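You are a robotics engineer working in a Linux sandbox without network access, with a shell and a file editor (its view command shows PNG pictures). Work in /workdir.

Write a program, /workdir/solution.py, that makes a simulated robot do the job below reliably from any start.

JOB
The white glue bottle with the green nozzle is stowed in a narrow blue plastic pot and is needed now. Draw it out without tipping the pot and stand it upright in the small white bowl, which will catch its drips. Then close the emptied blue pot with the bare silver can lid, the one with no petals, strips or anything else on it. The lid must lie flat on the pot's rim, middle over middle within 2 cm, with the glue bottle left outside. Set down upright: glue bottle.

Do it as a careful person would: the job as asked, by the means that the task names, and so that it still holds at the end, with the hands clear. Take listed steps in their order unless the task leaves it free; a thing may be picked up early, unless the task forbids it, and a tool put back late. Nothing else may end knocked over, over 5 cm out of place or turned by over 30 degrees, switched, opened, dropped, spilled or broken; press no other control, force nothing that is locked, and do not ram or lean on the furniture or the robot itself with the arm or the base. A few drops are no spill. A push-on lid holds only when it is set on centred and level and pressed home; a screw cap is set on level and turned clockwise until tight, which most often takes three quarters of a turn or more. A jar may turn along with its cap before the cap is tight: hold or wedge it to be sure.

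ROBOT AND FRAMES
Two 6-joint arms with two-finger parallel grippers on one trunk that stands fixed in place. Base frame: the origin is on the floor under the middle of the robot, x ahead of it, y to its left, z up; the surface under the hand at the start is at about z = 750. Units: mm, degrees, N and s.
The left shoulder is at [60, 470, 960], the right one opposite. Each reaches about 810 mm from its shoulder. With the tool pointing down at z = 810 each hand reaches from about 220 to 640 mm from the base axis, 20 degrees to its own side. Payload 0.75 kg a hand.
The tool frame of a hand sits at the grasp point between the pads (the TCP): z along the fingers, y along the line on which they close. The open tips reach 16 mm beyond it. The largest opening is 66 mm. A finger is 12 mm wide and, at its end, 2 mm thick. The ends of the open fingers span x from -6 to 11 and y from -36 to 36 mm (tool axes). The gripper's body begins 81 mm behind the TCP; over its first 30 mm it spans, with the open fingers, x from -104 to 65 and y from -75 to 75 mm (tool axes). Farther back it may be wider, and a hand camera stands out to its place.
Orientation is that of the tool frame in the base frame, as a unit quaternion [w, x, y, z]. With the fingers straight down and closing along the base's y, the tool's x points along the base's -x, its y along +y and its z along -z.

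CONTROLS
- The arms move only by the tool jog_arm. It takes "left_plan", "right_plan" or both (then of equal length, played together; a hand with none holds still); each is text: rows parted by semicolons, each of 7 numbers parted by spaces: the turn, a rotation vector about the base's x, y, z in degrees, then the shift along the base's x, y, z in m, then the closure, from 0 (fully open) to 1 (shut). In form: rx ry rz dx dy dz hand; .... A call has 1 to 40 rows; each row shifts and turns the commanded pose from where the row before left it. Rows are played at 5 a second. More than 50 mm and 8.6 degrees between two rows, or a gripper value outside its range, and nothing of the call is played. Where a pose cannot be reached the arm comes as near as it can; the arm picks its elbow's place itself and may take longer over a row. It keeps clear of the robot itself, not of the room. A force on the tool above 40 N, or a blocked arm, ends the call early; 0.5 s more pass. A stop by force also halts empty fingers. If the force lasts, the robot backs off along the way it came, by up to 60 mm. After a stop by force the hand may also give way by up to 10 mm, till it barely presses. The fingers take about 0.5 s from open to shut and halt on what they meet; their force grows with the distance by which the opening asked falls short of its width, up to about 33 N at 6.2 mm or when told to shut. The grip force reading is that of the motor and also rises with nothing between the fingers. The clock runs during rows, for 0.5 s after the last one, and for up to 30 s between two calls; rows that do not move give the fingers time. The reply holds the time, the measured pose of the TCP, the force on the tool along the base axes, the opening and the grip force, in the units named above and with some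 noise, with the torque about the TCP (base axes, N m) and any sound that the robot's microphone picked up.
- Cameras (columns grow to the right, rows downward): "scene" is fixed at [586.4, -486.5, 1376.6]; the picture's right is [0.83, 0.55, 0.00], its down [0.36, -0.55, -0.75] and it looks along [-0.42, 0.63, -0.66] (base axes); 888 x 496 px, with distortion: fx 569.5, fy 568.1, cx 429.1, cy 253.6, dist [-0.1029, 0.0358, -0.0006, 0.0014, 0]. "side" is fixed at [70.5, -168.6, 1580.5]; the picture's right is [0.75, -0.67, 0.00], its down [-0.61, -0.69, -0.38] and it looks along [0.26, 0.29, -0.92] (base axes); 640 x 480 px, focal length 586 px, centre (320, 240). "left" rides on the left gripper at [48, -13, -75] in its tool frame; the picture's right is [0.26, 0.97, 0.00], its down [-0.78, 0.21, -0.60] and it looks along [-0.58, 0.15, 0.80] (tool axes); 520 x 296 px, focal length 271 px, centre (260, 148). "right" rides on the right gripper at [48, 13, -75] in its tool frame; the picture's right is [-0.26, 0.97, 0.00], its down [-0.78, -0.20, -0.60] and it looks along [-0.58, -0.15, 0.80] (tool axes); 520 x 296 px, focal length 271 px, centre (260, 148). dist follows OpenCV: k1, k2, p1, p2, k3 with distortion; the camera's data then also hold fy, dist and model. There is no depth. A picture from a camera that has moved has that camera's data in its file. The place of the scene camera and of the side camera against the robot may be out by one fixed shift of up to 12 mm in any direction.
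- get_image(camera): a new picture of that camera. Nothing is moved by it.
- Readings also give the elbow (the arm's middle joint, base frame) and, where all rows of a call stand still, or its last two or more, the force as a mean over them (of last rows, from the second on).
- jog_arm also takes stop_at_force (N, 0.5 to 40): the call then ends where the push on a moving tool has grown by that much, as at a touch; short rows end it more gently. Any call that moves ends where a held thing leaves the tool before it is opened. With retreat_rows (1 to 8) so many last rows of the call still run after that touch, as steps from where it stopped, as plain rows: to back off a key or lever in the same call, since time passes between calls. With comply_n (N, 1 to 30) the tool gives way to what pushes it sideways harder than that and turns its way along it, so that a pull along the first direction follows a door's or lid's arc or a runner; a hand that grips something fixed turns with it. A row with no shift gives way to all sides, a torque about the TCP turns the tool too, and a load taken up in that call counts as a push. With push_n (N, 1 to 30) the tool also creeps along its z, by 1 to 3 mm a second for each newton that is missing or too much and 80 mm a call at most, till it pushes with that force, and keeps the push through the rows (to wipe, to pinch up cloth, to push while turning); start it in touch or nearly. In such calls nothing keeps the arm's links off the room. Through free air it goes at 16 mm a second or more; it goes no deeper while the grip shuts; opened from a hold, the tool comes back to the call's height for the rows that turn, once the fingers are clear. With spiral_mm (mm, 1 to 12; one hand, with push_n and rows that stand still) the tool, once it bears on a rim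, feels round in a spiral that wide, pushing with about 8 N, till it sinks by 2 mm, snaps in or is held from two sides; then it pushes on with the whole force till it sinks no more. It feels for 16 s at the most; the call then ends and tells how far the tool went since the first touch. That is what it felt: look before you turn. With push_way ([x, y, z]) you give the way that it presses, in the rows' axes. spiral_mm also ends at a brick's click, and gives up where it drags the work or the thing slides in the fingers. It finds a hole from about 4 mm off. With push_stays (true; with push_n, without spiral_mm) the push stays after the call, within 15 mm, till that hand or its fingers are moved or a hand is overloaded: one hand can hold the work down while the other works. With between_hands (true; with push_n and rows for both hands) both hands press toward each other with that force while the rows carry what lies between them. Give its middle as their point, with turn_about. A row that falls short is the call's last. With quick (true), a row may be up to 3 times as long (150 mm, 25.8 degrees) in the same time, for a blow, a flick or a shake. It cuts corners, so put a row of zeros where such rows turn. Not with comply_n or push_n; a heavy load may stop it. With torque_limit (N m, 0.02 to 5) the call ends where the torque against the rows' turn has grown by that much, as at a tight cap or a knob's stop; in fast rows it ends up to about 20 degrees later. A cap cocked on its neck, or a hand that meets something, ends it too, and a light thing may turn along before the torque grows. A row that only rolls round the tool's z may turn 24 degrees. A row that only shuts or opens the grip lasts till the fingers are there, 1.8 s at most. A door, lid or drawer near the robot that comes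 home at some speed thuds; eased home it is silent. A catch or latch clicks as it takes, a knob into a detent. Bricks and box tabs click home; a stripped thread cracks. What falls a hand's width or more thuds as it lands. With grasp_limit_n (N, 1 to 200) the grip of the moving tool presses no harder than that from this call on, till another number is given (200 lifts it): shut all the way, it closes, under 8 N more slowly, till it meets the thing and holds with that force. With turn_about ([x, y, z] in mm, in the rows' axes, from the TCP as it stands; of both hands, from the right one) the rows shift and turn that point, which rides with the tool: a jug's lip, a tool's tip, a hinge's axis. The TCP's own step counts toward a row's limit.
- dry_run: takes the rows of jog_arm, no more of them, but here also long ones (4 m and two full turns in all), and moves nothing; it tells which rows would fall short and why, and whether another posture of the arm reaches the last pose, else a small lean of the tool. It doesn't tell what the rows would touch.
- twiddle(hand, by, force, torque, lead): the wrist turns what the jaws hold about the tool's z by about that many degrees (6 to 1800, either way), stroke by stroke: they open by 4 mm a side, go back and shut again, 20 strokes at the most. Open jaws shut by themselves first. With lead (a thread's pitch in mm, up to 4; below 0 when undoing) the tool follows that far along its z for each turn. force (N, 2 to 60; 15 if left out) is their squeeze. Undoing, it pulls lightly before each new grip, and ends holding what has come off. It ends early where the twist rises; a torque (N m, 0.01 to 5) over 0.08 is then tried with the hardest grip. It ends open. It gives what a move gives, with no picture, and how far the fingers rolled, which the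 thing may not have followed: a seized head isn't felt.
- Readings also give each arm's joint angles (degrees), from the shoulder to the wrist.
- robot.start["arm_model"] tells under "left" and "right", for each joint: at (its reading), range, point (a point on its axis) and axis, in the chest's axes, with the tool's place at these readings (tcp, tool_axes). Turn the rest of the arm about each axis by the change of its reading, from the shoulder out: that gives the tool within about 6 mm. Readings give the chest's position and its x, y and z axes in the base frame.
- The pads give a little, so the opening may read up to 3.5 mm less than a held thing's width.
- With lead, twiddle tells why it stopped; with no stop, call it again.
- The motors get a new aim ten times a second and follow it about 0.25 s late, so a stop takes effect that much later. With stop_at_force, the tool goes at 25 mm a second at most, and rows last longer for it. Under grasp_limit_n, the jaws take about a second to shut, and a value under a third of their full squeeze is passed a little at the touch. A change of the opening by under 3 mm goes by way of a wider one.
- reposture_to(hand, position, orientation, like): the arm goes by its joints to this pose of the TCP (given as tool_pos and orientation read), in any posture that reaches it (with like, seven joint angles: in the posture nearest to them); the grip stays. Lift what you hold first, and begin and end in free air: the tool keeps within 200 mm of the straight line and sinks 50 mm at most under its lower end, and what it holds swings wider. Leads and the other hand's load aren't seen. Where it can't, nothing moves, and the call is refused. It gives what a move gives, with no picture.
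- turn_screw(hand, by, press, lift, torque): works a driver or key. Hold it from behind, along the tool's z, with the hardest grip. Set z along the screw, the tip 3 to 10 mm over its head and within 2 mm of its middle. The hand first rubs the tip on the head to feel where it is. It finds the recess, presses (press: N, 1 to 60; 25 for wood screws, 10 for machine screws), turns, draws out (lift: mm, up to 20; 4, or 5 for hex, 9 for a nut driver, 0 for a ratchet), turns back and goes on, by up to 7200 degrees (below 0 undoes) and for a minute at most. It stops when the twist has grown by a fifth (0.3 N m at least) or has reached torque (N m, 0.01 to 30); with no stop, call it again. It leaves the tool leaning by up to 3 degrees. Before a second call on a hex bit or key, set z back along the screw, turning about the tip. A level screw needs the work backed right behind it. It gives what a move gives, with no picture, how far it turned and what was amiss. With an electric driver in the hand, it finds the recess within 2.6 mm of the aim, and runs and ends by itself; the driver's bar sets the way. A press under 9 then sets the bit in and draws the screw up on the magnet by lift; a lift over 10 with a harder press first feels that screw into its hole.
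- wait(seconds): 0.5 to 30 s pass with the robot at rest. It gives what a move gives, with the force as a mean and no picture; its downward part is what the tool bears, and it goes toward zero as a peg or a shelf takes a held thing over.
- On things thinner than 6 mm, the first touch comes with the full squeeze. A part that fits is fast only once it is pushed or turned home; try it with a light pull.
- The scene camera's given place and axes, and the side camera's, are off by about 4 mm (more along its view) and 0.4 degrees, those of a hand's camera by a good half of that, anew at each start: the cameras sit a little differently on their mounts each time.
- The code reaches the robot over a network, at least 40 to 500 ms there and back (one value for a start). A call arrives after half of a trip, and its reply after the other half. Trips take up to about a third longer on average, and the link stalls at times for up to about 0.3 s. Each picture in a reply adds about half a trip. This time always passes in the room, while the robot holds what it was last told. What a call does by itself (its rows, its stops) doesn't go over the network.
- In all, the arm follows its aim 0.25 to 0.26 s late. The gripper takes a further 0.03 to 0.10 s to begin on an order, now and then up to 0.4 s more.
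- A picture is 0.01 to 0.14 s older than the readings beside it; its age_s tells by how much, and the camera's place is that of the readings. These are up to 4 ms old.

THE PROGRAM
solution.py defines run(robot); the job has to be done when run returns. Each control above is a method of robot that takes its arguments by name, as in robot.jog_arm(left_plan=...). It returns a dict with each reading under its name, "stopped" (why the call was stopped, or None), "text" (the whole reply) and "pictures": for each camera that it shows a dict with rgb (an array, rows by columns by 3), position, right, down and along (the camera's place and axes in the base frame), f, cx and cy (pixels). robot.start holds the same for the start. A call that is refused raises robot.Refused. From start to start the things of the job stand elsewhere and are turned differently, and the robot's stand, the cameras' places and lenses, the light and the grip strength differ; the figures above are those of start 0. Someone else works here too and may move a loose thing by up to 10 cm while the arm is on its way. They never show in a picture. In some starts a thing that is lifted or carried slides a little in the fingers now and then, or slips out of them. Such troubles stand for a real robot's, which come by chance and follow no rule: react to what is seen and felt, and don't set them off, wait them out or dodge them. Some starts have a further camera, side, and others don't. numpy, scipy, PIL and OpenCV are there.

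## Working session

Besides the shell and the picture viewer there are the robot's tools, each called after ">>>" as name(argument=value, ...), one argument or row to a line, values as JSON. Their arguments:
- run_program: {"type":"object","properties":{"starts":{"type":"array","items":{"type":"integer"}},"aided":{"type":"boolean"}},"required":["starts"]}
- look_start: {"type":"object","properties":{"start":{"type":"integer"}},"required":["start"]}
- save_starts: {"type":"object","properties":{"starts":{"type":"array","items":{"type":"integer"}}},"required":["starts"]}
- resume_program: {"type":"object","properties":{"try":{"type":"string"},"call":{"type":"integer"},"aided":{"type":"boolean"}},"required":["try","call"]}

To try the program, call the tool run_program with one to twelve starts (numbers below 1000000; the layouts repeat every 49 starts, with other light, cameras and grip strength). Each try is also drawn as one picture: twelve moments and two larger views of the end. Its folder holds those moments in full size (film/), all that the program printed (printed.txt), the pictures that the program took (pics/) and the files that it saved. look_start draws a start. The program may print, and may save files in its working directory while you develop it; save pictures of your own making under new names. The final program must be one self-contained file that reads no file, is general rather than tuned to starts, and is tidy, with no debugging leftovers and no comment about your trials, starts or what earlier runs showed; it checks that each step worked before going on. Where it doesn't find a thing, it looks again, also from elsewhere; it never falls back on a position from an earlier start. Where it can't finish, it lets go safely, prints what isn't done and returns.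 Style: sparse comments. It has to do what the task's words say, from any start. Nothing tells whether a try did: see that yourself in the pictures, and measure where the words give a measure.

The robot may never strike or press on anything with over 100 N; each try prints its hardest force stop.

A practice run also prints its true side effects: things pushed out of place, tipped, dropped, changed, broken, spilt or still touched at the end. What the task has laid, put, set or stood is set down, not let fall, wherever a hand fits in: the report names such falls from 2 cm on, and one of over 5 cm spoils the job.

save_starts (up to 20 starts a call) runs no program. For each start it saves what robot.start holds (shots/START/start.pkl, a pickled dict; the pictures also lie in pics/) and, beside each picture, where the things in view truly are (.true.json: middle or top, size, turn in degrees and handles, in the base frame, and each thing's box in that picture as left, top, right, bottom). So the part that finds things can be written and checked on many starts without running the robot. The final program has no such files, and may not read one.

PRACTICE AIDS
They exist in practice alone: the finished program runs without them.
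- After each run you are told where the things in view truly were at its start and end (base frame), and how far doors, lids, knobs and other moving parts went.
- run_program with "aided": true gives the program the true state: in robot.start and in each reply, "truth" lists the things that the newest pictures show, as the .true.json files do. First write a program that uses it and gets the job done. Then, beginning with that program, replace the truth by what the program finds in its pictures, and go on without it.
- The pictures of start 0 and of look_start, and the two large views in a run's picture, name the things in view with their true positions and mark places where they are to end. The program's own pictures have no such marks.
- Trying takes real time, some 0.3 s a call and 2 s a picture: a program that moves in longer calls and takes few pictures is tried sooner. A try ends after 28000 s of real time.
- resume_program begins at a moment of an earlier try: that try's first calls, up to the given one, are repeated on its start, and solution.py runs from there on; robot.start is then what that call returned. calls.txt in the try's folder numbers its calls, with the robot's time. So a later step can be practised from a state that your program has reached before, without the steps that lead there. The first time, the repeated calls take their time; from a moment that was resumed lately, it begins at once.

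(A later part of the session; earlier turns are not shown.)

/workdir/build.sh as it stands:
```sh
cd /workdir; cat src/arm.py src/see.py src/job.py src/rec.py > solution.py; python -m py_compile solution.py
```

>>> run_program(
  starts=[2024,2025,2026,2027,2028,2029,2030,2031,2032,2033,2034,2035],
  aided=false,
)

```text
start 2024: the program ran to its end; ended at 261 s after 124 calls; force stops 0; side effects: none; picture: runs/043_start2024/film.png
truly, at the start (base frame, mm): glue bottle middle [470.0, 40.0, 812.0], turned -90.0 degrees; bead bowl top [227.0, 196.0, 757.0], turned -99.0 degrees; bare can lid middle [380.0, -160.0, 836.0], turned -90.0 degrees; plastic pot middle [470.0, 40.0, 796.0], turned -90.0 degrees; glue nozzle middle [470.0, 40.0, 883.0], turned to 180.0 degrees (shut 0.0, open 180.0); glue bottle collar middle [470.0, 40.0, 865.0], turned -90.0 degrees; bowl middle [227.0, 196.0, 769.0], turned -99.0 degrees; hot glue stick middle [531.0, 388.0, 884.0], slid to 0.0 (shut 0.0, open 44.0); paper rose middle [601.0, 120.0, 802.0], turned -90.0 degrees; paper sheet middle [570.0, -270.0, 751.0]; bead jar middle [380.0, -160.0, 792.0], turned -90.0 degrees; paper scrap middle [624.0, 150.0, 790.0]; paper scrap middle [642.0, 125.0, 790.0]; can lid middle [725.0, -365.0, 791.0], turned -90.0 degrees; tassel stand middle [672.0, 117.0, 838.0], turned -90.0 degrees; glue gun middle [621.0, 404.0, 838.0], turned 10.0 degrees
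truly, at the end (base frame, mm): glue bottle middle [239.0, 192.0, 815.0], turned -103.0 degrees; bead bowl top [230.0, 194.0, 757.0], turned -97.0 degrees; bare can lid middle [472.0, 33.0, 843.0], turned -65.0 degrees; plastic pot middle [472.0, 39.0, 796.0], turned -90.0 degrees; glue nozzle middle [239.0, 192.0, 886.0], turned to 180.0 degrees (shut 0.0, open 180.0); glue bottle collar middle [239.0, 192.0, 868.0], turned -103.0 degrees; bowl middle [230.0, 194.0, 769.0], turned -97.0 degrees; bead jar middle [380.0, -160.0, 792.0], turned -90.0 degrees; paper rose middle [666.0, -4.0, 801.0], turned -90.0 degrees; paper sheet middle [583.0, -99.0, 750.0]; paper rose middle [601.0, 120.0, 802.0], turned -90.0 degrees; pencil middle [697.0, -40.0, 793.0], turned 68.0 degrees; can lid with two petals middle [660.0, -169.0, 791.0], turned -90.0 degrees; paper petal middle [694.0, -144.0, 801.0]; tassel stand middle [672.0, 117.0, 838.0], turned -90.0 degrees; paper scrap middle [642.0, 125.0, 790.0]
truly, parts that move: glue nozzle turns from 0 (shut) to 180 (open) degrees: 180 at the start, 180 to 180 on the way, 180 at the end; hot glue stick slides from 0 (shut) to 44 (open) mm: 0 at the start, 0 to 0 on the way, 0 at the end; glue gun trigger slides from 0 (shut) to 10 (open) mm: -0 at the start, -0 to -0 on the way, -0 at the end

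start 2025: the program ran to its end; ended at 234 s after 111 calls; force stops 0; side effects: none; picture: runs/043_start2025/film.png
truly, at the start (base frame, mm): glue bottle middle [470.0, -10.0, 812.0], turned -90.0 degrees; bead bowl top [273.0, -5.0, 757.0], turned -116.0 degrees; bare can lid middle [380.0, -210.0, 836.0], turned -90.0 degrees; plastic pot middle [470.0, -10.0, 796.0], turned -90.0 degrees; bead jar middle [380.0, -210.0, 792.0], turned -90.0 degrees; glue nozzle middle [470.0, -10.0, 883.0], turned to 180.0 degrees (shut 0.0, open 180.0); glue bottle collar middle [470.0, -10.0, 865.0], turned -90.0 degrees; bowl middle [273.0, -5.0, 769.0], turned -116.0 degrees; paper sheet middle [583.0, -149.0, 750.0]; paper sheet middle [570.0, -320.0, 751.0]; can lid with two petals middle [659.0, -219.0, 791.0], turned -90.0 degrees; paper petal middle [694.0, -194.0, 801.0]; paper rose middle [666.0, -54.0, 801.0], turned -90.0 degrees; paper petal middle [703.0, -216.0, 802.0]; ruler middle [685.0, -304.0, 791.0], turned -121.0 degrees; pencil middle [697.0, -90.0, 793.0], turned 68.0 degrees
truly, at the end (base frame, mm): glue bottle middle [274.0, -8.0, 815.0], turned -106.0 degrees; bead bowl top [273.0, -5.0, 757.0], turned -115.0 degrees; bare can lid middle [473.0, -16.0, 843.0], turned -65.0 degrees; plastic pot middle [471.0, -10.0, 796.0], turned -90.0 degrees; glue nozzle middle [274.0, -8.0, 886.0], turned to 180.0 degrees (shut 0.0, open 180.0); glue bottle collar middle [274.0, -8.0, 868.0], turned -106.0 degrees; bowl middle [273.0, -5.0, 769.0], turned -115.0 degrees; bead jar middle [380.0, -210.0, 792.0], turned -90.0 degrees; paper rose middle [666.0, -54.0, 801.0], turned -90.0 degrees; paper sheet middle [583.0,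 -149.0, 750.0]; paper rose middle [601.0, 70.0, 802.0], turned -90.0 degrees; pencil middle [697.0, -90.0, 793.0], turned 68.0 degrees; can lid with two petals middle [659.0, -219.0, 791.0], turned -90.0 degrees; paper petal middle [694.0, -194.0, 801.0]; tassel stand middle [672.0, 67.0, 838.0], turned -90.0 degrees; paper scrap middle [642.0, 75.0, 790.0]
truly, parts that move: glue nozzle turns from 0 (shut) to 180 (open) degrees: 180 at the start, 180 to 180 on the way, 180 at the end; hot glue stick slides from 0 (shut) to 44 (open) mm: 0 at the start, 0 to 0 on the way, 0 at the end; glue gun switch slides from 0 (shut) to 12 (open) mm: 0 at the start, 0 to 0 on the way, 0 at the end; glue gun trigger slides from 0 (shut) to 10 (open) mm: -0 at the start, -0 to -0 on the way, -0 at the end

start 2026: the program ran to its end; ended at 246 s after 115 calls; force stops 0; side effects: none; picture: runs/043_start2026/film.png
truly, at the start (base frame, mm): glue bottle middle [470.0, -10.0, 812.0], turned -90.0 degrees; bead bowl top [231.0, -90.0, 757.0], turned -145.0 degrees; bare can lid middle [380.0, -210.0, 836.0], turned -90.0 degrees; plastic pot middle [470.0, -10.0, 796.0], turned -90.0 degrees; glue nozzle middle [470.0, -10.0, 883.0], turned to 180.0 degrees (shut 0.0, open 180.0); glue bottle collar middle [470.0, -10.0, 865.0], turned -90.0 degrees; bowl middle [231.0, -90.0, 769.0], turned -145.0 degrees; paper rose middle [601.0, 70.0, 802.0], turned -90.0 degrees; bead jar middle [380.0, -210.0, 792.0], turned -90.0 degrees; paper sheet middle [570.0, -320.0, 751.0]; paper scrap middle [624.0, 100.0, 790.0]; paper scrap middle [642.0, 75.0, 790.0]; hot glue stick middle [531.0, 338.0, 884.0], slid to 0.0 (shut 0.0, open 44.0); tassel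 stand middle [672.0, 67.0, 838.0], turned -90.0 degrees; glue gun switch middle [570.0, 345.0, 907.0], slid to 0.0 (shut 0.0, open 12.0); paper rose middle [666.0, -54.0, 801.0], turned -90.0 degrees
truly, at the end (base frame, mm): glue bottle middle [230.0, -91.0, 815.0], turned -114.0 degrees; bare can lid middle [471.0, -19.0, 843.0], turned -65.0 degrees; plastic pot middle [471.0, -10.0, 796.0], turned -90.0 degrees; glue nozzle middle [230.0, -91.0, 886.0], turned to 180.0 degrees (shut 0.0, open 180.0); glue bottle collar middle [230.0, -91.0, 868.0], turned -114.0 degrees; bowl middle [231.0, -90.0, 769.0], turned -145.0 degrees; bead jar middle [380.0, -210.0, 792.0], turned -90.0 degrees; paper sheet middle [583.0, -149.0, 750.0]; paper rose middle [666.0, -54.0, 801.0], turned -90.0 degrees; paper rose middle [601.0, 70.0, 802.0], turned -90.0 degrees; pencil middle [697.0, -90.0, 793.0], turned 68.0 degrees; can lid with two petals middle [660.0, -219.0, 791.0], turned -90.0 degrees; paper petal middle [694.0, -194.0, 801.0]; tassel stand middle [672.0, 67.0, 838.0], turned -90.0 degrees; paper scrap middle [642.0, 75.0, 790.0]; paper petal middle [703.0, -216.0, 802.0]
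truly, parts that move: glue nozzle turns from 0 (shut) to 180 (open) degrees: 180 at the start, 180 to 180 on the way, 180 at the end; hot glue stick slides from 0 (shut) to 44 (open) mm: 0 at the start, 0 to 0 on the way, 0 at the end; glue gun switch slides from 0 (shut) to 12 (open) mm: 0 at the start, 0 to 0 on the way, 0 at the end; glue gun trigger slides from 0 (shut) to 10 (open) mm: -0 at the start, -0 to -0 on the way, -0 at the end

start 2027: the program ran to its end; ended at 388 s after 206 calls; force stops 0; side effects: none; picture: runs/043_start2027/film.png
truly, at the start (base frame, mm): glue bottle middle [470.0, -10.0, 812.0], turned -90.0 degrees; bead bowl top [267.0, 73.0, 757.0], turned -85.0 degrees; bare can lid middle [380.0, -210.0, 836.0], turned -90.0 degrees; plastic pot middle [470.0, -10.0, 796.0], turned -90.0 degrees; bead jar middle [380.0, -210.0, 792.0], turned -90.0 degrees; glue nozzle middle [470.0, -10.0, 883.0], turned to 180.0 degrees (shut 0.0, open 180.0); glue bottle collar middle [470.0, -10.0, 865.0], turned -90.0 degrees; bowl middle [267.0, 73.0, 769.0], turned -85.0 degrees; hot glue stick middle [531.0, 338.0, 884.0], slid to 0.0 (shut 0.0, open 44.0); paper sheet middle [583.0, -149.0, 750.0]; glue gun switch middle [571.0, 345.0, 907.0], slid to 0.0 (shut 0.0, open 12.0); paper sheet middle [570.0, -320.0, 751.0]; paper rose middle [601.0, 70.0, 802.0], turned -90.0 degrees; can lid with two petals middle [659.0, -219.0, 791.0], turned -90.0 degrees; paper scrap middle [624.0, 100.0, 790.0]; glue gun middle [621.0, 354.0, 838.0], turned 10.0 degrees
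truly, at the end (base frame, mm): glue bottle middle [271.0, 71.0, 815.0], turned -91.0 degrees; bead bowl top [267.0, 72.0, 757.0], turned -85.0 degrees; bare can lid middle [471.0, -14.0, 843.0], turned -64.0 degrees; plastic pot middle [468.0, -9.0, 796.0], turned -92.0 degrees; glue nozzle middle [271.0, 71.0, 886.0], turned to 180.0 degrees (shut 0.0, open 180.0); glue bottle collar middle [271.0, 71.0, 868.0], turned -91.0 degrees; bowl middle [267.0, 72.0, 769.0], turned -85.0 degrees; bead jar middle [380.0, -210.0, 792.0], turned -90.0 degrees; paper rose middle [666.0, -54.0, 801.0], turned -90.0 degrees; paper sheet middle [583.0, -149.0, 750.0]; paper rose middle [601.0, 70.0, 802.0], turned -90.0 degrees; pencil middle [697.0, -90.0, 793.0], turned 68.0 degrees; can lid with two petals middle [659.0, -219.0, 791.0], turned -90.0 degrees; tassel stand middle [672.0, 67.0, 838.0], turned -90.0 degrees; paper petal middle [694.0, -194.0, 801.0]; paper scrap middle [642.0, 75.0, 790.0]
truly, parts that move: glue nozzle turns from 0 (shut) to 180 (open) degrees: 180 at the start, 180 to 180 on the way, 180 at the end; hot glue stick slides from 0 (shut) to 44 (open) mm: 0 at the start, 0 to 0 on the way, 0 at the end; glue gun switch slides from 0 (shut) to 12 (open) mm: 0 at the start, 0 to 0 on the way, 0 at the end; glue gun trigger slides from 0 (shut) to 10 (open) mm: -0 at the start, -0 to -0 on the way, -0 at the end

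start 2028: the program ran to its end; ended at 250 s after 127 calls; force stops 0; side effects: none; picture: runs/043_start2028/film.png
truly, at the start (base frame, mm): glue bottle middle [470.0, 40.0, 812.0], turned -90.0 degrees; bead bowl top [277.0, 207.0, 757.0], turned -37.0 degrees; bare can lid middle [380.0, -160.0, 836.0], turned -90.0 degrees; plastic pot middle [470.0, 40.0, 796.0], turned -90.0 degrees; glue nozzle middle [470.0, 40.0, 883.0], turned to 180.0 degrees (shut 0.0, open 180.0); bead jar middle [380.0, -160.0, 792.0], turned -90.0 degrees; glue bottle collar middle [470.0, 40.0, 865.0], turned -90.0 degrees; bowl middle [277.0, 207.0, 769.0], turned -37.0 degrees; hot glue stick middle [531.0, 388.0, 884.0], slid to 0.0 (shut 0.0, open 44.0); paper rose middle [601.0, 120.0, 802.0], turned -90.0 degrees; glue gun switch middle [571.0, 395.0, 907.0], slid to 0.0 (shut 0.0, open 12.0); paper sheet middle [583.0, -99.0, 750.0]; paper scrap middle [624.0, 150.0, 790.0]; paper sheet middle [570.0, -270.0, 751.0]; paper scrap middle [642.0, 125.0, 790.0]; tassel stand middle [672.0, 117.0, 838.0], turned -90.0 degrees
truly, at the end (base frame, mm): glue bottle middle [281.0, 206.0, 815.0], turned -95.0 degrees; bead bowl top [277.0, 207.0, 757.0], turned -37.0 degrees; bare can lid middle [474.0, 33.0, 843.0], turned -64.0 degrees; plastic pot middle [471.0, 39.0, 796.0], turned -90.0 degrees; glue nozzle middle [281.0, 206.0, 886.0], turned to 180.0 degrees (shut 0.0, open 180.0); glue bottle collar middle [281.0, 206.0, 868.0], turned -95.0 degrees; bowl middle [277.0, 207.0, 769.0], turned -37.0 degrees; bead jar middle [380.0, -160.0, 792.0], turned -90.0 degrees; paper rose middle [666.0, -4.0, 801.0], turned -90.0 degrees; paper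 sheet middle [583.0, -99.0, 750.0]; paper rose middle [601.0, 120.0, 802.0], turned -90.0 degrees; pencil middle [697.0, -40.0, 793.0], turned 68.0 degrees; can lid with two petals middle [659.0, -169.0, 791.0], turned -90.0 degrees; tassel stand middle [672.0, 117.0, 838.0], turned -90.0 degrees; paper scrap middle [642.0, 125.0, 790.0]; paper scrap middle [722.0, -73.0, 790.0]
truly, parts that move: glue nozzle turns from 0 (shut) to 180 (open) degrees: 180 at the start, 180 to 180 on the way, 180 at the end; hot glue stick slides from 0 (shut) to 44 (open) mm: 0 at the start, 0 to 0 on the way, 0 at the end; glue gun switch slides from 0 (shut) to 12 (open) mm: 0 at the start, 0 to 0 on the way, 0 at the end; glue gun trigger slides from 0 (shut) to 10 (open) mm: -0 at the start, -0 to -0 on the way, -0 at the end

start 2029: the program ran to its end; ended at 248 s after 110 calls; force stops 0; side effects: none; picture: runs/043_start2029/film.png
truly, at the start (base frame, mm): glue bottle middle [520.0, 40.0, 812.0], turned -90.0 degrees; bead bowl top [400.0, 156.0, 757.0], turned 21.0 degrees; bare can lid middle [430.0, -160.0, 836.0], turned -90.0 degrees; plastic pot middle [520.0, 40.0, 796.0], turned -90.0 degrees; glue nozzle middle [520.0, 40.0, 883.0], turned to 180.0 degrees (shut 0.0, open 180.0); bowl middle [400.0, 156.0, 769.0], turned 21.0 degrees; glue bottle collar middle [520.0, 40.0, 865.0], turned -90.0 degrees; bead jar middle [430.0, -160.0, 792.0], turned -90.0 degrees; hot glue stick middle [581.0, 388.0, 884.0], slid to 0.0 (shut 0.0, open 44.0); glue gun switch middle [620.0, 395.0, 907.0], slid to 0.0 (shut 0.0, open 12.0); paper rose middle [651.0, 120.0, 802.0], turned -90.0 degrees
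truly, at the end (base frame, mm): glue bottle middle [403.0, 154.0, 815.0], turned -87.0 degrees; bare can lid middle [520.0, 34.0, 843.0], turned -76.0 degrees; plastic pot middle [520.0, 39.0, 796.0], turned -90.0 degrees; glue nozzle middle [403.0, 154.0, 886.0], turned to 180.0 degrees (shut 0.0, open 180.0); glue bottle collar middle [403.0, 154.0, 868.0], turned -87.0 degrees; bowl middle [400.0, 156.0, 769.0], turned 21.0 degrees; bead jar middle [430.0, -160.0, 792.0], turned -90.0 degrees; paper sheet middle [633.0, -99.0, 750.0]; paper rose middle [716.0, -4.0, 801.0], turned -90.0 degrees; paper rose middle [651.0, 120.0, 802.0], turned -90.0 degrees; can lid with two petals middle [710.0, -169.0, 791.0], turned -90.0 degrees; pencil middle [747.0, -40.0, 793.0], turned 68.0 degrees; tassel stand middle [722.0, 117.0, 838.0], turned -90.0 degrees; paper petal middle [744.0, -144.0, 801.0]; hot glue stick middle [581.0, 388.0, 884.0], slid to 0.0 (shut 0.0, open 44.0); paper scrap middle [692.0, 125.0, 790.0]
truly, parts that move: glue nozzle turns from 0 (shut) to 180 (open) degrees: 180 at the start, 180 to 180 on the way, 180 at the end; hot glue stick slides from 0 (shut) to 44 (open) mm: 0 at the start, 0 to 0 on the way, 0 at the end; glue gun switch slides from 0 (shut) to 12 (open) mm: 0 at the start, 0 to 0 on the way, 0 at the end; glue gun trigger slides from 0 (shut) to 10 (open) mm: -0 at the start, -0 to -0 on the way, -0 at the end

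start 2030: the program ran to its end; ended at 247 s after 111 calls; force stops 0; side effects: none; picture: runs/043_start2030/film.png
truly, at the start (base frame, mm): glue bottle middle [470.0, 90.0, 812.0], turned -90.0 degrees; bead bowl top [259.0, 144.0, 757.0], turned -62.0 degrees; bare can lid middle [380.0, -110.0, 836.0], turned -90.0 degrees; plastic pot middle [470.0, 90.0, 796.0], turned -90.0 degrees; glue nozzle middle [470.0, 90.0, 883.0], turned to 180.0 degrees (shut 0.0, open 180.0); bead jar middle [380.0, -110.0, 792.0], turned -90.0 degrees; glue bottle collar middle [470.0, 90.0, 865.0], turned -90.0 degrees; bowl middle [259.0, 144.0, 769.0], turned -62.0 degrees; paper sheet middle [583.0, -49.0, 750.0]; paper rose middle [601.0, 170.0, 802.0], turned -90.0 degrees; paper sheet middle [570.0, -220.0, 751.0]; hot glue stick middle [531.0, 438.0, 884.0], slid to 0.0 (shut 0.0, open 44.0); can lid with two petals middle [660.0, -119.0, 791.0], turned -90.0 degrees; paper scrap middle [624.0, 200.0, 790.0]; paper rose middle [666.0, 46.0, 801.0], turned -90.0 degrees; glue gun switch middle [570.0, 445.0, 907.0], slid to 0.0 (shut 0.0, open 12.0)
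truly, at the end (base frame, mm): glue bottle middle [262.0, 139.0, 815.0], turned -101.0 degrees; bead bowl top [259.0, 143.0, 757.0], turned -60.0 degrees; bare can lid middle [470.0, 85.0, 843.0], turned -75.0 degrees; plastic pot middle [470.0, 90.0, 796.0], turned -90.0 degrees; glue nozzle middle [262.0, 139.0, 886.0], turned to 180.0 degrees (shut 0.0, open 180.0); glue bottle collar middle [262.0, 139.0, 868.0], turned -101.0 degrees; bowl middle [259.0, 143.0, 769.0], turned -60.0 degrees; bead jar middle [380.0, -110.0, 792.0], turned -90.0 degrees; paper sheet middle [583.0, -49.0, 750.0]; paper rose middle [666.0, 46.0, 801.0], turned -90.0 degrees; paper rose middle [601.0, 170.0, 802.0], turned -90.0 degrees; can lid with two petals middle [660.0, -119.0, 791.0], turned -90.0 degrees; pencil middle [697.0, 10.0, 793.0], turned 68.0 degrees; tassel stand middle [672.0, 167.0, 838.0], turned -90.0 degrees; paper petal middle [694.0, -94.0, 801.0]; paper scrap middle [642.0, 175.0, 790.0]
truly, parts that move: glue nozzle turns from 0 (shut) to 180 (open) degrees: 180 at the start, 180 to 180 on the way, 180 at the end; hot glue stick slides from 0 (shut) to 44 (open) mm: 0 at the start, 0 to 0 on the way, 0 at the end; glue gun switch slides from 0 (shut) to 12 (open) mm: 0 at the start, 0 to 0 on the way, 0 at the end; glue gun trigger slides from 0 (shut) to 10 (open) mm: -0 at the start, -0 to -0 on the way, -0 at the end

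start 2031: the program ran to its end; ended at 274 s after 114 calls; force stops 0; side effects: none; picture: runs/043_start2031/film.png
truly, at the start (base frame, mm): glue bottle middle [520.0, -10.0, 812.0], turned -90.0 degrees; bead bowl top [263.0, 75.0, 757.0], turned -53.0 degrees; bare can lid middle [430.0, -210.0, 836.0], turned -90.0 degrees; plastic pot middle [520.0, -10.0, 796.0], turned -90.0 degrees; bowl middle [263.0, 75.0, 769.0], turned -53.0 degrees; bead jar middle [430.0, -210.0, 792.0], turned -90.0 degrees; glue nozzle middle [520.0, -10.0, 883.0], turned to 180.0 degrees (shut 0.0, open 180.0); glue bottle collar middle [520.0, -10.0, 865.0], turned -90.0 degrees; hot glue stick middle [581.0, 338.0, 884.0], slid to 0.0 (shut 0.0, open 44.0); paper sheet middle [633.0, -149.0, 750.0]
truly, at the end (base frame, mm): glue bottle middle [265.0, 74.0, 815.0], turned -105.0 degrees; bead bowl top [263.0, 75.0, 757.0], turned -52.0 degrees; bare can lid middle [519.0, -16.0, 843.0], turned -76.0 degrees; plastic pot middle [520.0, -10.0, 796.0], turned -90.0 degrees; glue nozzle middle [265.0, 74.0, 886.0], turned to 180.0 degrees (shut 0.0, open 180.0); glue bottle collar middle [265.0, 74.0, 868.0], turned -105.0 degrees; bowl middle [263.0, 75.0, 769.0], turned -52.0 degrees; bead jar middle [430.0, -210.0, 792.0], turned -90.0 degrees; paper sheet middle [633.0, -149.0, 750.0]; paper rose middle [716.0, -54.0, 801.0], turned -90.0 degrees; paper rose middle [651.0, 70.0, 802.0], turned -90.0 degrees; can lid with two petals middle [709.0, -219.0, 791.0], turned -90.0 degrees; pencil middle [747.0, -90.0, 793.0], turned 68.0 degrees; paper petal middle [744.0, -194.0, 801.0]; tassel stand middle [722.0, 67.0, 838.0], turned -90.0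 degrees; paper scrap middle [692.0, 75.0, 790.0]
truly, parts that move: glue nozzle turns from 0 (shut) to 180 (open) degrees: 180 at the start, 180 to 180 on the way, 180 at the end; hot glue stick slides from 0 (shut) to 44 (open) mm: 0 at the start, 0 to 0 on the way, 0 at the end; glue gun switch slides from 0 (shut) to 12 (open) mm: 0 at the start, 0 to 0 on the way, 0 at the end; glue gun trigger slides from 0 (shut) to 10 (open) mm: -0 at the start, -0 to -0 on the way, -0 at the end

start 2032: the program ran to its end; ended at 265 s after 118 calls; force stops 0; side effects: none; picture: runs/043_start2032/film.png
truly, at the start (base frame, mm): glue bottle middle [470.0, 90.0, 812.0], turned -90.0 degrees; bead bowl top [246.0, 48.0, 757.0], turned -2.0 degrees; bare can lid middle [380.0, -110.0, 836.0], turned -90.0 degrees; plastic pot middle [470.0, 90.0, 796.0], turned -90.0 degrees; bead jar middle [380.0, -110.0, 792.0], turned -90.0 degrees; glue nozzle middle [470.0, 90.0, 883.0], turned to 180.0 degrees (shut 0.0, open 180.0); glue bottle collar middle [470.0, 90.0, 865.0], turned -90.0 degrees; bowl middle [246.0, 48.0, 769.0], turned -2.0 degrees; hot glue stick middle [531.0, 438.0, 884.0], slid to 0.0 (shut 0.0, open 44.0); glue gun switch middle [570.0, 445.0, 907.0], slid to 0.0 (shut 0.0, open 12.0); paper rose middle [601.0, 170.0, 802.0], turned -90.0 degrees; paper sheet middle [583.0, -49.0, 750.0]; paper sheet middle [570.0, -220.0, 751.0]; paper scrap middle [624.0, 200.0, 790.0]; can lid with two petals middle [660.0, -119.0, 791.0], turned -90.0 degrees; paper scrap middle [642.0, 175.0, 790.0]
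truly, at the end (base frame, mm): glue bottle middle [248.0, 47.0, 815.0], turned -115.0 degrees; bead bowl top [246.0, 47.0, 757.0], turned -1.0 degrees; bare can lid middle [470.0, 81.0, 843.0], turned -77.0 degrees; plastic pot middle [471.0, 90.0, 796.0], turned -90.0 degrees; glue nozzle middle [248.0, 47.0, 886.0], turned to 180.0 degrees (shut 0.0, open 180.0); glue bottle collar middle [248.0, 47.0, 868.0], turned -115.0 degrees; bowl middle [246.0, 47.0, 769.0], turned -1.0 degrees; bead jar middle [380.0, -110.0, 792.0], turned -90.0 degrees; paper sheet middle [583.0, -49.0, 750.0]; paper rose middle [666.0, 46.0, 801.0], turned -90.0 degrees; paper rose middle [601.0, 170.0, 802.0], turned -90.0 degrees; can lid with two petals middle [660.0, -119.0, 791.0], turned -90.0 degrees; pencil middle [697.0, 10.0, 793.0], turned 68.0 degrees; paper petal middle [694.0, -94.0, 801.0]; tassel stand middle [672.0, 167.0, 838.0], turned -90.0 degrees; paper scrap middle [642.0, 175.0, 790.0]
truly, parts that move: glue nozzle turns from 0 (shut) to 180 (open) degrees: 180 at the start, 180 to 180 on the way, 180 at the end; hot glue stick slides from 0 (shut) to 44 (open) mm: 0 at the start, 0 to 0 on the way, 0 at the end; glue gun switch slides from 0 (shut) to 12 (open) mm: 0 at the start, 0 to 0 on the way, 0 at the end; glue gun trigger slides from 0 (shut) to 10 (open) mm: -0 at the start, -0 to -0 on the way, -0 at the end

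start 2033: the program ran to its end; ended at 264 s after 117 calls; force stops 0; side effects: none; picture: runs/043_start2033/film.png
truly, at the start (base frame, mm): glue bottle middle [470.0, 40.0, 812.0], turned -90.0 degrees; bead bowl top [309.0, 101.0, 757.0], turned -160.0 degrees; bare can lid middle [380.0, -160.0, 836.0], turned -90.0 degrees; plastic pot middle [470.0, 40.0, 796.0], turned -90.0 degrees; bead jar middle [380.0, -160.0, 792.0], turned -90.0 degrees; glue nozzle middle [470.0, 40.0, 883.0], turned to 180.0 degrees (shut 0.0, open 180.0); glue bottle collar middle [470.0, 40.0, 865.0], turned -90.0 degrees; bowl middle [309.0, 101.0, 769.0], turned -160.0 degrees; paper sheet middle [570.0, -270.0, 751.0]; paper sheet middle [583.0, -99.0, 750.0]; hot glue stick middle [531.0, 388.0, 884.0], slid to 0.0 (shut 0.0, open 44.0); can lid with two petals middle [659.0, -169.0, 791.0], turned -90.0 degrees; glue gun switch middle [571.0, 395.0, 907.0], slid to 0.0 (shut 0.0, open 12.0); paper rose middle [601.0, 120.0, 802.0], turned -90.0 degrees; ruler middle [685.0, -254.0, 791.0], turned -121.0 degrees; paper petal middle [694.0, -144.0, 801.0]
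truly, at the end (base frame, mm): glue bottle middle [308.0, 97.0, 815.0], turned -93.0 degrees; bead bowl top [309.0, 100.0, 757.0], turned -159.0 degrees; bare can lid middle [473.0, 35.0, 843.0], turned -65.0 degrees; plastic pot middle [471.0, 40.0, 796.0], turned -90.0 degrees; glue nozzle middle [308.0, 97.0, 886.0], turned to 180.0 degrees (shut 0.0, open 180.0); glue bottle collar middle [308.0, 97.0, 868.0], turned -93.0 degrees; bowl middle [309.0, 100.0, 769.0], turned -159.0 degrees; bead jar middle [380.0, -160.0, 792.0], turned -90.0 degrees; paper rose middle [666.0, -4.0, 801.0], turned -90.0 degrees; paper sheet middle [583.0, -99.0, 750.0]; paper rose middle [601.0, 120.0, 802.0], turned -90.0 degrees; pencil middle [697.0, -40.0, 793.0], turned 68.0 degrees; can lid with two petals middle [659.0, -169.0, 791.0], turned -90.0 degrees; tassel stand middle [672.0, 117.0, 838.0], turned -90.0 degrees; paper petal middle [694.0, -144.0, 801.0]; paper scrap middle [642.0, 125.0, 790.0]
truly, parts that move: glue nozzle turns from 0 (shut) to 180 (open) degrees: 180 at the start, 180 to 180 on the way, 180 at the end; hot glue stick slides from 0 (shut) to 44 (open) mm: 0 at the start, 0 to 0 on the way, 0 at the end; glue gun switch slides from 0 (shut) to 12 (open) mm: 0 at the start, 0 to 0 on the way, 0 at the end; glue gun trigger slides from 0 (shut) to 10 (open) mm: -0 at the start, -0 to -0 on the way, -0 at the end

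start 2034: the program ran to its end; ended at 253 s after 125 calls; force stops 0; side effects: none; picture: runs/043_start2034/film.png
truly, at the start (base frame, mm): glue bottle middle [470.0, 40.0, 812.0], turned -90.0 degrees; bead bowl top [241.0, 120.0, 757.0], turned -164.0 degrees; bare can lid middle [380.0, -160.0, 836.0], turned -90.0 degrees; plastic pot middle [470.0, 40.0, 796.0], turned -90.0 degrees; glue nozzle middle [470.0, 40.0, 883.0], turned to 180.0 degrees (shut 0.0, open 180.0); glue bottle collar middle [470.0, 40.0, 865.0], turned -90.0 degrees; bead jar middle [380.0, -160.0, 792.0], turned -90.0 degrees; hot glue stick middle [531.0, 388.0, 884.0], slid to 0.0 (shut 0.0, open 44.0); bowl middle [241.0, 120.0, 769.0], turned -164.0 degrees; paper rose middle [601.0, 120.0, 802.0], turned -90.0 degrees; paper scrap middle [624.0, 150.0, 790.0]; glue gun middle [621.0, 404.0, 838.0], turned 10.0 degrees; paper scrap middle [642.0, 125.0, 790.0]; tassel stand middle [672.0, 117.0, 838.0], turned -90.0 degrees; wiping cloth middle [649.0, 203.0, 751.0]; battery pack middle [600.0, 400.0, 761.0], turned 10.0 degrees
truly, at the end (base frame, mm): glue bottle middle [246.0, 116.0, 815.0], turned -105.0 degrees; bead bowl top [241.0, 119.0, 757.0], turned -163.0 degrees; bare can lid middle [471.0, 31.0, 843.0], turned -64.0 degrees; plastic pot middle [472.0, 40.0, 796.0], turned -90.0 degrees; glue nozzle middle [246.0, 116.0, 886.0], turned to 180.0 degrees (shut 0.0, open 180.0); glue bottle collar middle [246.0, 116.0, 868.0], turned -105.0 degrees; bowl middle [241.0, 119.0, 769.0], turned -163.0 degrees; bead jar middle [380.0, -160.0, 792.0], turned -90.0 degrees; paper sheet middle [583.0, -99.0, 750.0]; paper rose middle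 [666.0, -4.0, 801.0], turned -90.0 degrees; paper rose middle [601.0, 120.0, 802.0], turned -90.0 degrees; can lid with two petals middle [659.0, -169.0, 791.0], turned -90.0 degrees; pencil middle [697.0, -40.0, 793.0], turned 68.0 degrees; paper petal middle [694.0, -144.0, 801.0]; tassel stand middle [672.0, 117.0, 838.0], turned -90.0 degrees; paper scrap middle [642.0, 125.0, 790.0]
truly, parts that move: glue nozzle turns from 0 (shut) to 180 (open) degrees: 180 at the start, 180 to 180 on the way, 180 at the end; hot glue stick slides from 0 (shut) to 44 (open) mm: 0 at the start, 0 to 0 on the way, 0 at the end; glue gun trigger slides from 0 (shut) to 10 (open) mm: -0 at the start, -0 to -0 on the way, -0 at the end

start 2035: the program ran to its end; ended at 252 s after 113 calls; force stops 0; side effects: none; picture: runs/043_start2035/film.png
truly, at the start (base frame, mm): glue bottle middle [470.0, 40.0, 812.0], turned -90.0 degrees; bead bowl top [362.0, -11.0, 757.0], turned -89.0 degrees; bare can lid middle [380.0, -160.0, 836.0], turned -90.0 degrees; plastic pot middle [470.0, 40.0, 796.0], turned -90.0 degrees; bead jar middle [380.0, -160.0, 792.0], turned -90.0 degrees; glue nozzle middle [470.0, 40.0, 883.0], turned to 180.0 degrees (shut 0.0, open 180.0); glue bottle collar middle [470.0, 40.0, 865.0], turned -90.0 degrees; bowl middle [362.0, -11.0, 769.0], turned -89.0 degrees; paper sheet middle [583.0, -99.0, 750.0]; paper sheet middle [570.0, -270.0, 751.0]; can lid with two petals middle [660.0, -169.0, 791.0], turned -90.0 degrees; paper rose middle [601.0, 120.0, 802.0], turned -90.0 degrees; paper petal middle [694.0, -144.0, 801.0]; paper rose middle [666.0, -4.0, 801.0], turned -90.0 degrees; hot glue stick middle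 [531.0, 388.0, 884.0], slid to 0.0 (shut 0.0, open 44.0); paper petal middle [703.0, -166.0, 802.0]
truly, at the end (base frame, mm): glue bottle middle [360.0, -15.0, 815.0], turned -101.0 degrees; bead bowl top [362.0, -12.0, 757.0], turned -88.0 degrees; bare can lid middle [472.0, 35.0, 843.0], turned -64.0 degrees; plastic pot middle [470.0, 40.0, 796.0], turned -90.0 degrees; glue nozzle middle [360.0, -15.0, 886.0], turned to 180.0 degrees (shut 0.0, open 180.0); glue bottle collar middle [360.0, -15.0, 868.0], turned -101.0 degrees; bowl middle [362.0, -12.0, 769.0], turned -88.0 degrees; bead jar middle [380.0, -160.0, 792.0], turned -90.0 degrees; paper rose middle [666.0, -4.0, 801.0], turned -90.0 degrees; paper sheet middle [583.0, -99.0, 750.0]; paper rose middle [601.0, 120.0, 802.0], turned -90.0 degrees; pencil middle [697.0, -40.0, 793.0], turned 68.0 degrees; can lid with two petals middle [660.0, -169.0, 791.0], turned -90.0 degrees; tassel stand middle [672.0, 117.0, 838.0], turned -90.0 degrees; paper petal middle [694.0, -144.0, 801.0]; paper scrap middle [642.0, 125.0, 790.0]
truly, parts that move: glue nozzle turns from 0 (shut) to 180 (open) degrees: 180 at the start, 180 to 180 on the way, 180 at the end; hot glue stick slides from 0 (shut) to 44 (open) mm: 0 at the start, 0 to 0 on the way, 0 at the end; glue gun switch slides from 0 (shut) to 12 (open) mm: 0 at the start, 0 to 0 on the way, 0 at the end; glue gun trigger slides from 0 (shut) to 10 (open) mm: -0 at the start, -0 to -0 on the way, -0 at the end
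```

View /workdir/runs/043_start2027/film.png

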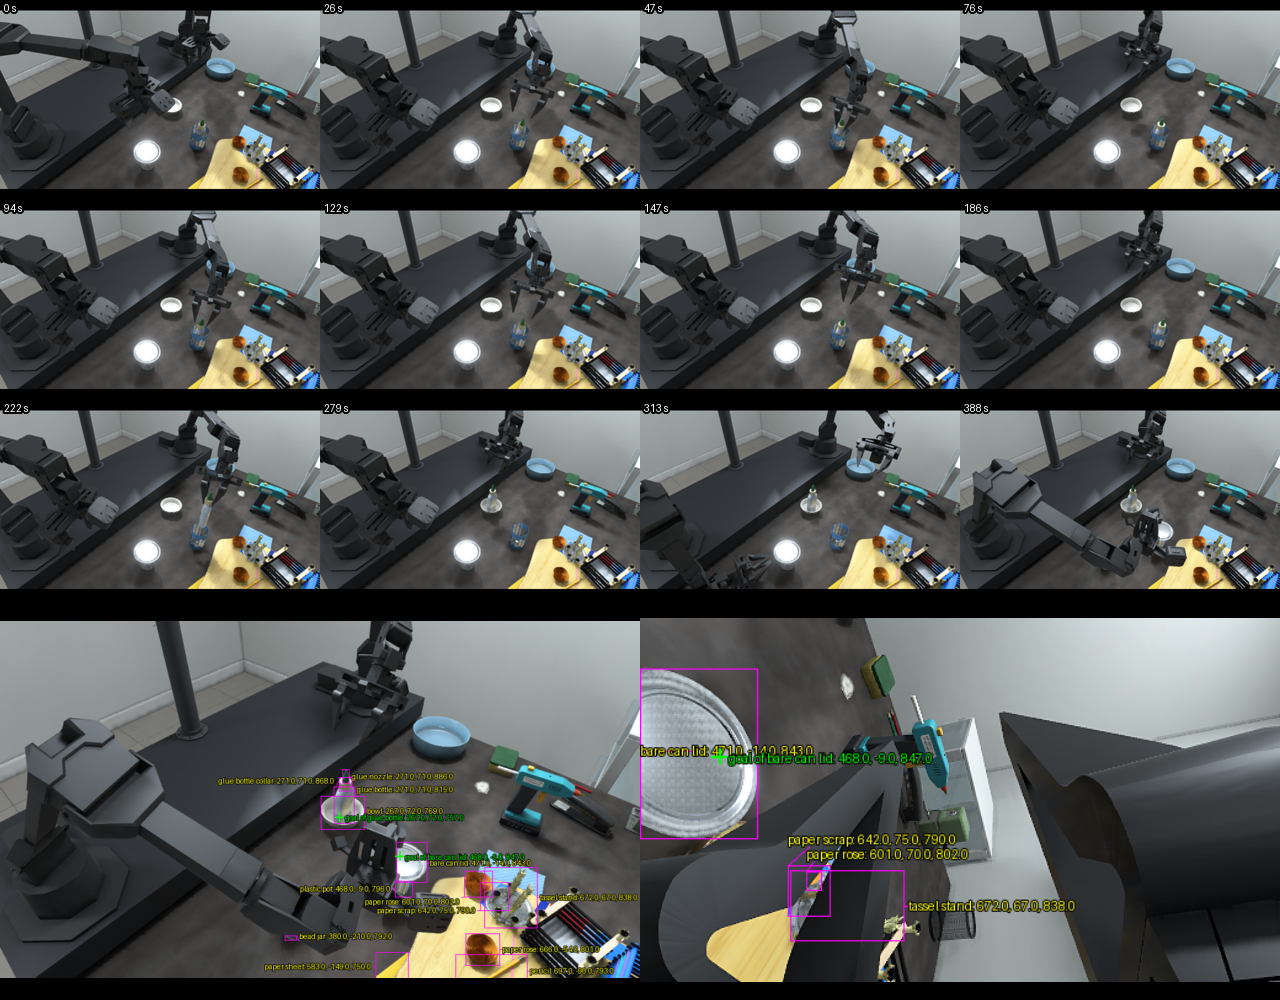

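```bash
cd /workdir; cat runs/04[123]_start*/printed.txt | wc -c; python - <<'E'
import cv2,glob,numpy as np
fs=sorted(glob.glob('runs/043_start2027/pics/*left.png'))
print(len(fs))
ims=[]
for f in fs[3:39]:
    im=cv2.resize(cv2.imread(f),(260,148),interpolation=cv2.INTER_AREA); cv2.putText(im,f.split('/')[-1][:3],(4,16),0,0.55,(0,255,255),2); ims.append(im)
while len(ims)%6: ims.append(ims[0]*0)
cv2.imwrite('v/s2027.png',np.vstack([np.hstack(ims[i:i+6]) for i in range(0,len(ims),6)]))
E
```

```text
0
54
```

View /workdir/v/s2027.png

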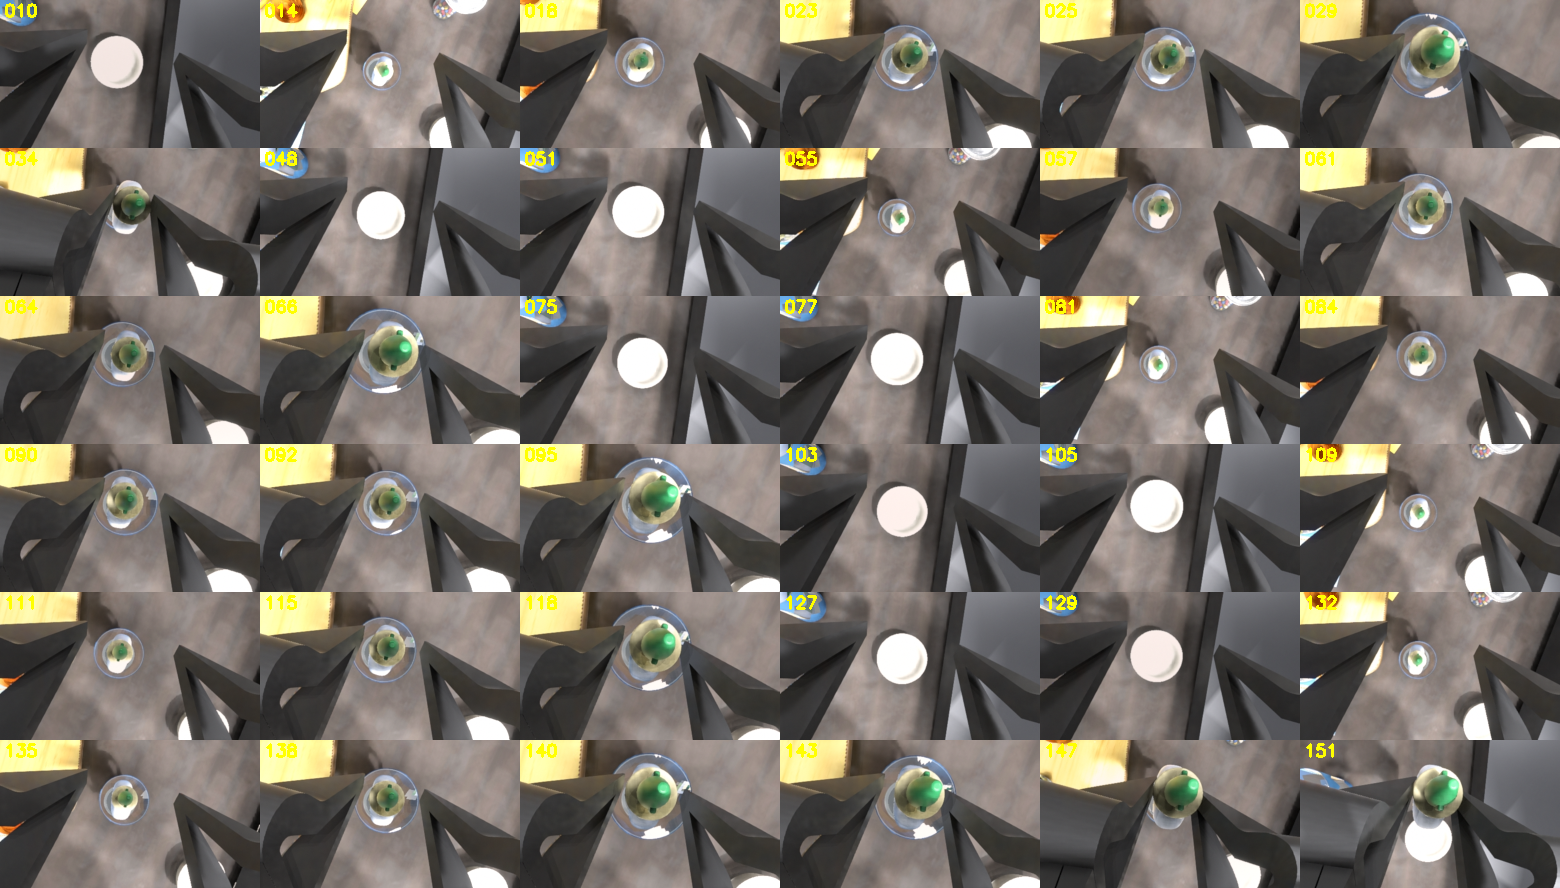

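```bash
cd /workdir; sed -n 38,56p runs/043_start2027/calls.txt; sh build.sh; python - <<'E'
import pickle,glob,numpy as np
w=[]
for f in sorted(glob.glob('runs/*/notes.txt')):
    for l in open(f):
        if ' lifted ' in l: w.append((float(l.split()[-1]),f.split('/')[1]))
w.sort(); print(len(w), w[:14], w[-6:], np.median([x[0] for x in w]))
E
grep -l "missed the bottle" runs/*/notes.txt
```

```text
38 73.7 s jog_arm
39 73.7 s get_image
40 76.3 s jog_arm
41 76.3 s get_image
42 78.9 s jog_arm
43 82.1 s jog_arm
44 82.1 s get_image
45 86.0 s jog_arm
46 86.0 s get_image
47 88.6 s jog_arm
48 90.9 s jog_arm
49 91.0 s get_image
50 94.1 s jog_arm
51 94.1 s get_image
52 97.5 s jog_arm
53 97.6 s get_image
54 100.1 s jog_arm
55 101.2 s jog_arm
56 104.5 s jog_arm
121 [(25.5, '023_start33'), (25.6, '024_start37'), (25.6, '040_start44'), (25.7, '021_start27'), (25.7, '025_start45'), (25.7, '025_start46'), (25.7, '029_start111'), (25.8, '019_start16'), (25.8, '025_start46'), (25.9, '024_start38'), (25.9, '025_start47'), (25.9, '028_start101'), (25.9, '036_start1006'), (26.0, '020_start24')] [(27.8, '024_start39'), (27.9, '031_start1011'), (27.9, '037_start28'), (28.0, '021_start28'), (29.8, '023_start29'), (29.9, '027_start108')] 26.4
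```

>>> run_program(
  starts=[2027],
  aided=true,
)

```text
start 2027: the program ran to its end; ended at 218 s after 112 calls; force stops 0; side effects: none; picture: runs/044_start2027/film.png
truly, at the start (base frame, mm): glue bottle middle [470.0, -10.0, 812.0], turned -90.0 degrees; bead bowl top [267.0, 73.0, 757.0], turned -85.0 degrees; bare can lid middle [380.0, -210.0, 836.0], turned -90.0 degrees; plastic pot middle [470.0, -10.0, 796.0], turned -90.0 degrees; bead jar middle [380.0, -210.0, 792.0], turned -90.0 degrees; glue nozzle middle [470.0, -10.0, 883.0], turned to 180.0 degrees (shut 0.0, open 180.0); glue bottle collar middle [470.0, -10.0, 865.0], turned -90.0 degrees; bowl middle [267.0, 73.0, 769.0], turned -85.0 degrees; hot glue stick middle [531.0, 338.0, 884.0], slid to 0.0 (shut 0.0, open 44.0); paper sheet middle [583.0, -149.0, 750.0]; glue gun switch middle [571.0, 345.0, 907.0], slid to 0.0 (shut 0.0, open 12.0); paper sheet middle [570.0, -320.0, 751.0]; paper rose middle [601.0, 70.0, 802.0], turned -90.0 degrees; can lid with two petals middle [659.0, -219.0, 791.0], turned -90.0 degrees; paper scrap middle [624.0, 100.0, 790.0]; glue gun middle [621.0, 354.0, 838.0], turned 10.0 degrees
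truly, at the end (base frame, mm): glue bottle middle [267.0, 76.0, 815.0], turned -102.0 degrees; bead bowl top [267.0, 73.0, 757.0], turned -85.0 degrees; bare can lid middle [472.0, -16.0, 843.0], turned -64.0 degrees; plastic pot middle [470.0, -9.0, 796.0], turned -91.0 degrees; glue nozzle middle [267.0, 76.0, 886.0], turned to 180.0 degrees (shut 0.0, open 180.0); glue bottle collar middle [267.0, 76.0, 868.0], turned -102.0 degrees; bowl middle [267.0, 73.0, 769.0], turned -85.0 degrees; bead jar middle [380.0, -210.0, 792.0], turned -90.0 degrees; paper rose middle [666.0, -54.0, 801.0], turned -90.0 degrees; paper sheet middle [583.0, -149.0, 750.0]; paper rose middle [601.0, 70.0, 802.0], turned -90.0 degrees; pencil middle [697.0, -90.0, 793.0], turned 68.0 degrees; can lid with two petals middle [659.0, -219.0, 791.0], turned -90.0 degrees; paper petal middle [694.0, -194.0, 801.0]; tassel stand middle [672.0, 67.0, 838.0], turned -90.0 degrees; paper scrap middle [642.0, 75.0, 790.0]
truly, parts that move: glue nozzle turns from 0 (shut) to 180 (open) degrees: 180 at the start, 180 to 180 on the way, 180 at the end; hot glue stick slides from 0 (shut) to 44 (open) mm: 0 at the start, 0 to 0 on the way, 0 at the end; glue gun switch slides from 0 (shut) to 12 (open) mm: 0 at the start, 0 to 0 on the way, 0 at the end; glue gun trigger slides from 0 (shut) to 10 (open) mm: -0 at the start, -0 to -0 on the way, -0 at the end
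```

```bash
cd /workdir; sed -n 54,62p runs/043_start2027/calls.txt; sed -n 72,80p runs/043_start2027/calls.txt; cat > solution.py <<'E'
def run(robot):
    print(robot.start["text"][:900])
    for _ in range(3):
        r = robot.wait(seconds=0.5)
        print(r["left_width"], r["left_gripper_force"])
    robot.get_image(camera="left")
E
```

```text
54 100.1 s jog_arm
55 101.2 s jog_arm
56 104.5 s jog_arm
57 107.0 s jog_arm
58 108.2 s jog_arm
59 110.1 s reposture_to
60 110.2 s get_image
61 112.5 s jog_arm
62 112.6 s get_image
72 131.0 s get_image
73 134.1 s jog_arm
74 134.1 s get_image
75 137.7 s jog_arm
76 137.7 s get_image
77 140.2 s jog_arm
78 141.3 s jog_arm
79 144.8 s jog_arm
80 147.3 s jog_arm
```

>>> resume_program(
  try="043_start2027",
  call=55,
  aided=false,
)

```text
start 2027: the program ran to its end; ended at 104 s after 4 calls; force stops 0; side effects: glue bottle is still touched; glue bottle/cap is still touched; picture: runs/045_start2027/film.png
truly, at the start (base frame, mm): glue bottle middle [470.0, -10.0, 812.0], turned -90.0 degrees; bead bowl top [267.0, 73.0, 757.0], turned -85.0 degrees; bare can lid middle [380.0, -210.0, 836.0], turned -90.0 degrees; plastic pot middle [470.0, -10.0, 796.0], turned -90.0 degrees; bead jar middle [380.0, -210.0, 792.0], turned -90.0 degrees; glue nozzle middle [470.0, -10.0, 883.0], turned to 180.0 degrees (shut 0.0, open 180.0); glue bottle collar middle [470.0, -10.0, 865.0], turned -90.0 degrees; bowl middle [267.0, 73.0, 769.0], turned -85.0 degrees; hot glue stick middle [531.0, 338.0, 884.0], slid to 0.0 (shut 0.0, open 44.0); paper sheet middle [583.0, -149.0, 750.0]; glue gun switch middle [571.0, 345.0, 907.0], slid to 0.0 (shut 0.0, open 12.0); paper sheet middle [570.0, -320.0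, 751.0]; paper rose middle [601.0, 70.0, 802.0], turned -90.0 degrees; can lid with two petals middle [659.0, -219.0, 791.0], turned -90.0 degrees; paper scrap middle [624.0, 100.0, 790.0]; glue gun middle [621.0, 354.0, 838.0], turned 10.0 degrees
truly, at the end (base frame, mm): glue bottle middle [465.0, -10.0, 812.0], turned -95.0 degrees; bead bowl top [267.0, 73.0, 757.0], turned -85.0 degrees; bare can lid middle [380.0, -210.0, 836.0], turned -90.0 degrees; plastic pot middle [468.0, -10.0, 796.0], turned -89.0 degrees; glue bottle collar middle [464.0, -10.0, 865.0], turned -95.0 degrees; glue nozzle middle [464.0, -10.0, 883.0], turned to 180.0 degrees (shut 0.0, open 180.0); paper rose middle [601.0, 70.0, 802.0], turned -90.0 degrees; paper scrap middle [624.0, 100.0, 790.0]; paper scrap middle [642.0, 75.0, 790.0]; paper sheet middle [583.0, -149.0, 750.0]; paper rose middle [666.0, -54.0, 801.0], turned -90.0 degrees; tassel stand middle [672.0, 67.0, 838.0], turned -90.0 degrees; bowl middle [267.0, 73.0, 769.0], turned -85.0 degrees; bead jar middle [380.0, -210.0, 792.0], turned -90.0 degrees; pencil middle [697.0, -90.0, 793.0], turned 68.0 degrees; wiping cloth middle [649.0, 153.0, 751.0]
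truly, parts that move: glue nozzle turns from 0 (shut) to 180 (open) degrees: 180 at the start, 180 to 180 on the way, 180 at the end; hot glue stick slides from 0 (shut) to 44 (open) mm: 0 at the start, 0 to 0 on the way, 0 at the end; glue gun switch slides from 0 (shut) to 12 (open) mm: 0 at the start, 0 to 0 on the way, 0 at the end
t: 100.6
left_tool_pos: [463.3, -4.5, 856.0]
left_orientation: [0.18, 0.74, -0.616, 0.2]
left_ft_force: [-2.4, 3.1, 4.0]
left_mean force: [-3.32, 3.08, 4.51]
left_torque: [0.25, 0.21, -0.15]
left_width: 26.6
left_gripper_force: 12.2
left_joint angles: [43.8, 45.4, 0.0, 64.4, 25.7, 47.6, 130.5]
left_elbow: [243.5, 292.5, 1126.4]
right_tool_pos: [329.9, -379.9, 1045.5]
right_orientation: [-0.008, -0.174, 0.985, -0.003]
right_ft_force: [1.1, 0.2, -0.6]
right_mean force: [1.15, 0.32, -0.15]
right_torque: [-0.02, 0.0, 0.03]
right_width: 65.9
right_gripper_force: 0.1
right_joint angles: [18.6, -13.3, 0.0, 107.3, -0.3, 87.1, -1.4]
right_elbow: [51.2, -475.1, 1265.9]
left joints allow a turn about the tool's z of: [300.0, -40.0]
chest position: [0.1, -0.1, 960.1]
chest axes: [[1.0, 0.0, 0.0], [0.0, 1.0, 0.0], [0.0, 0.0, 1.0]]
26.6 12.5
26.6 11.9
26.6 12.1
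```

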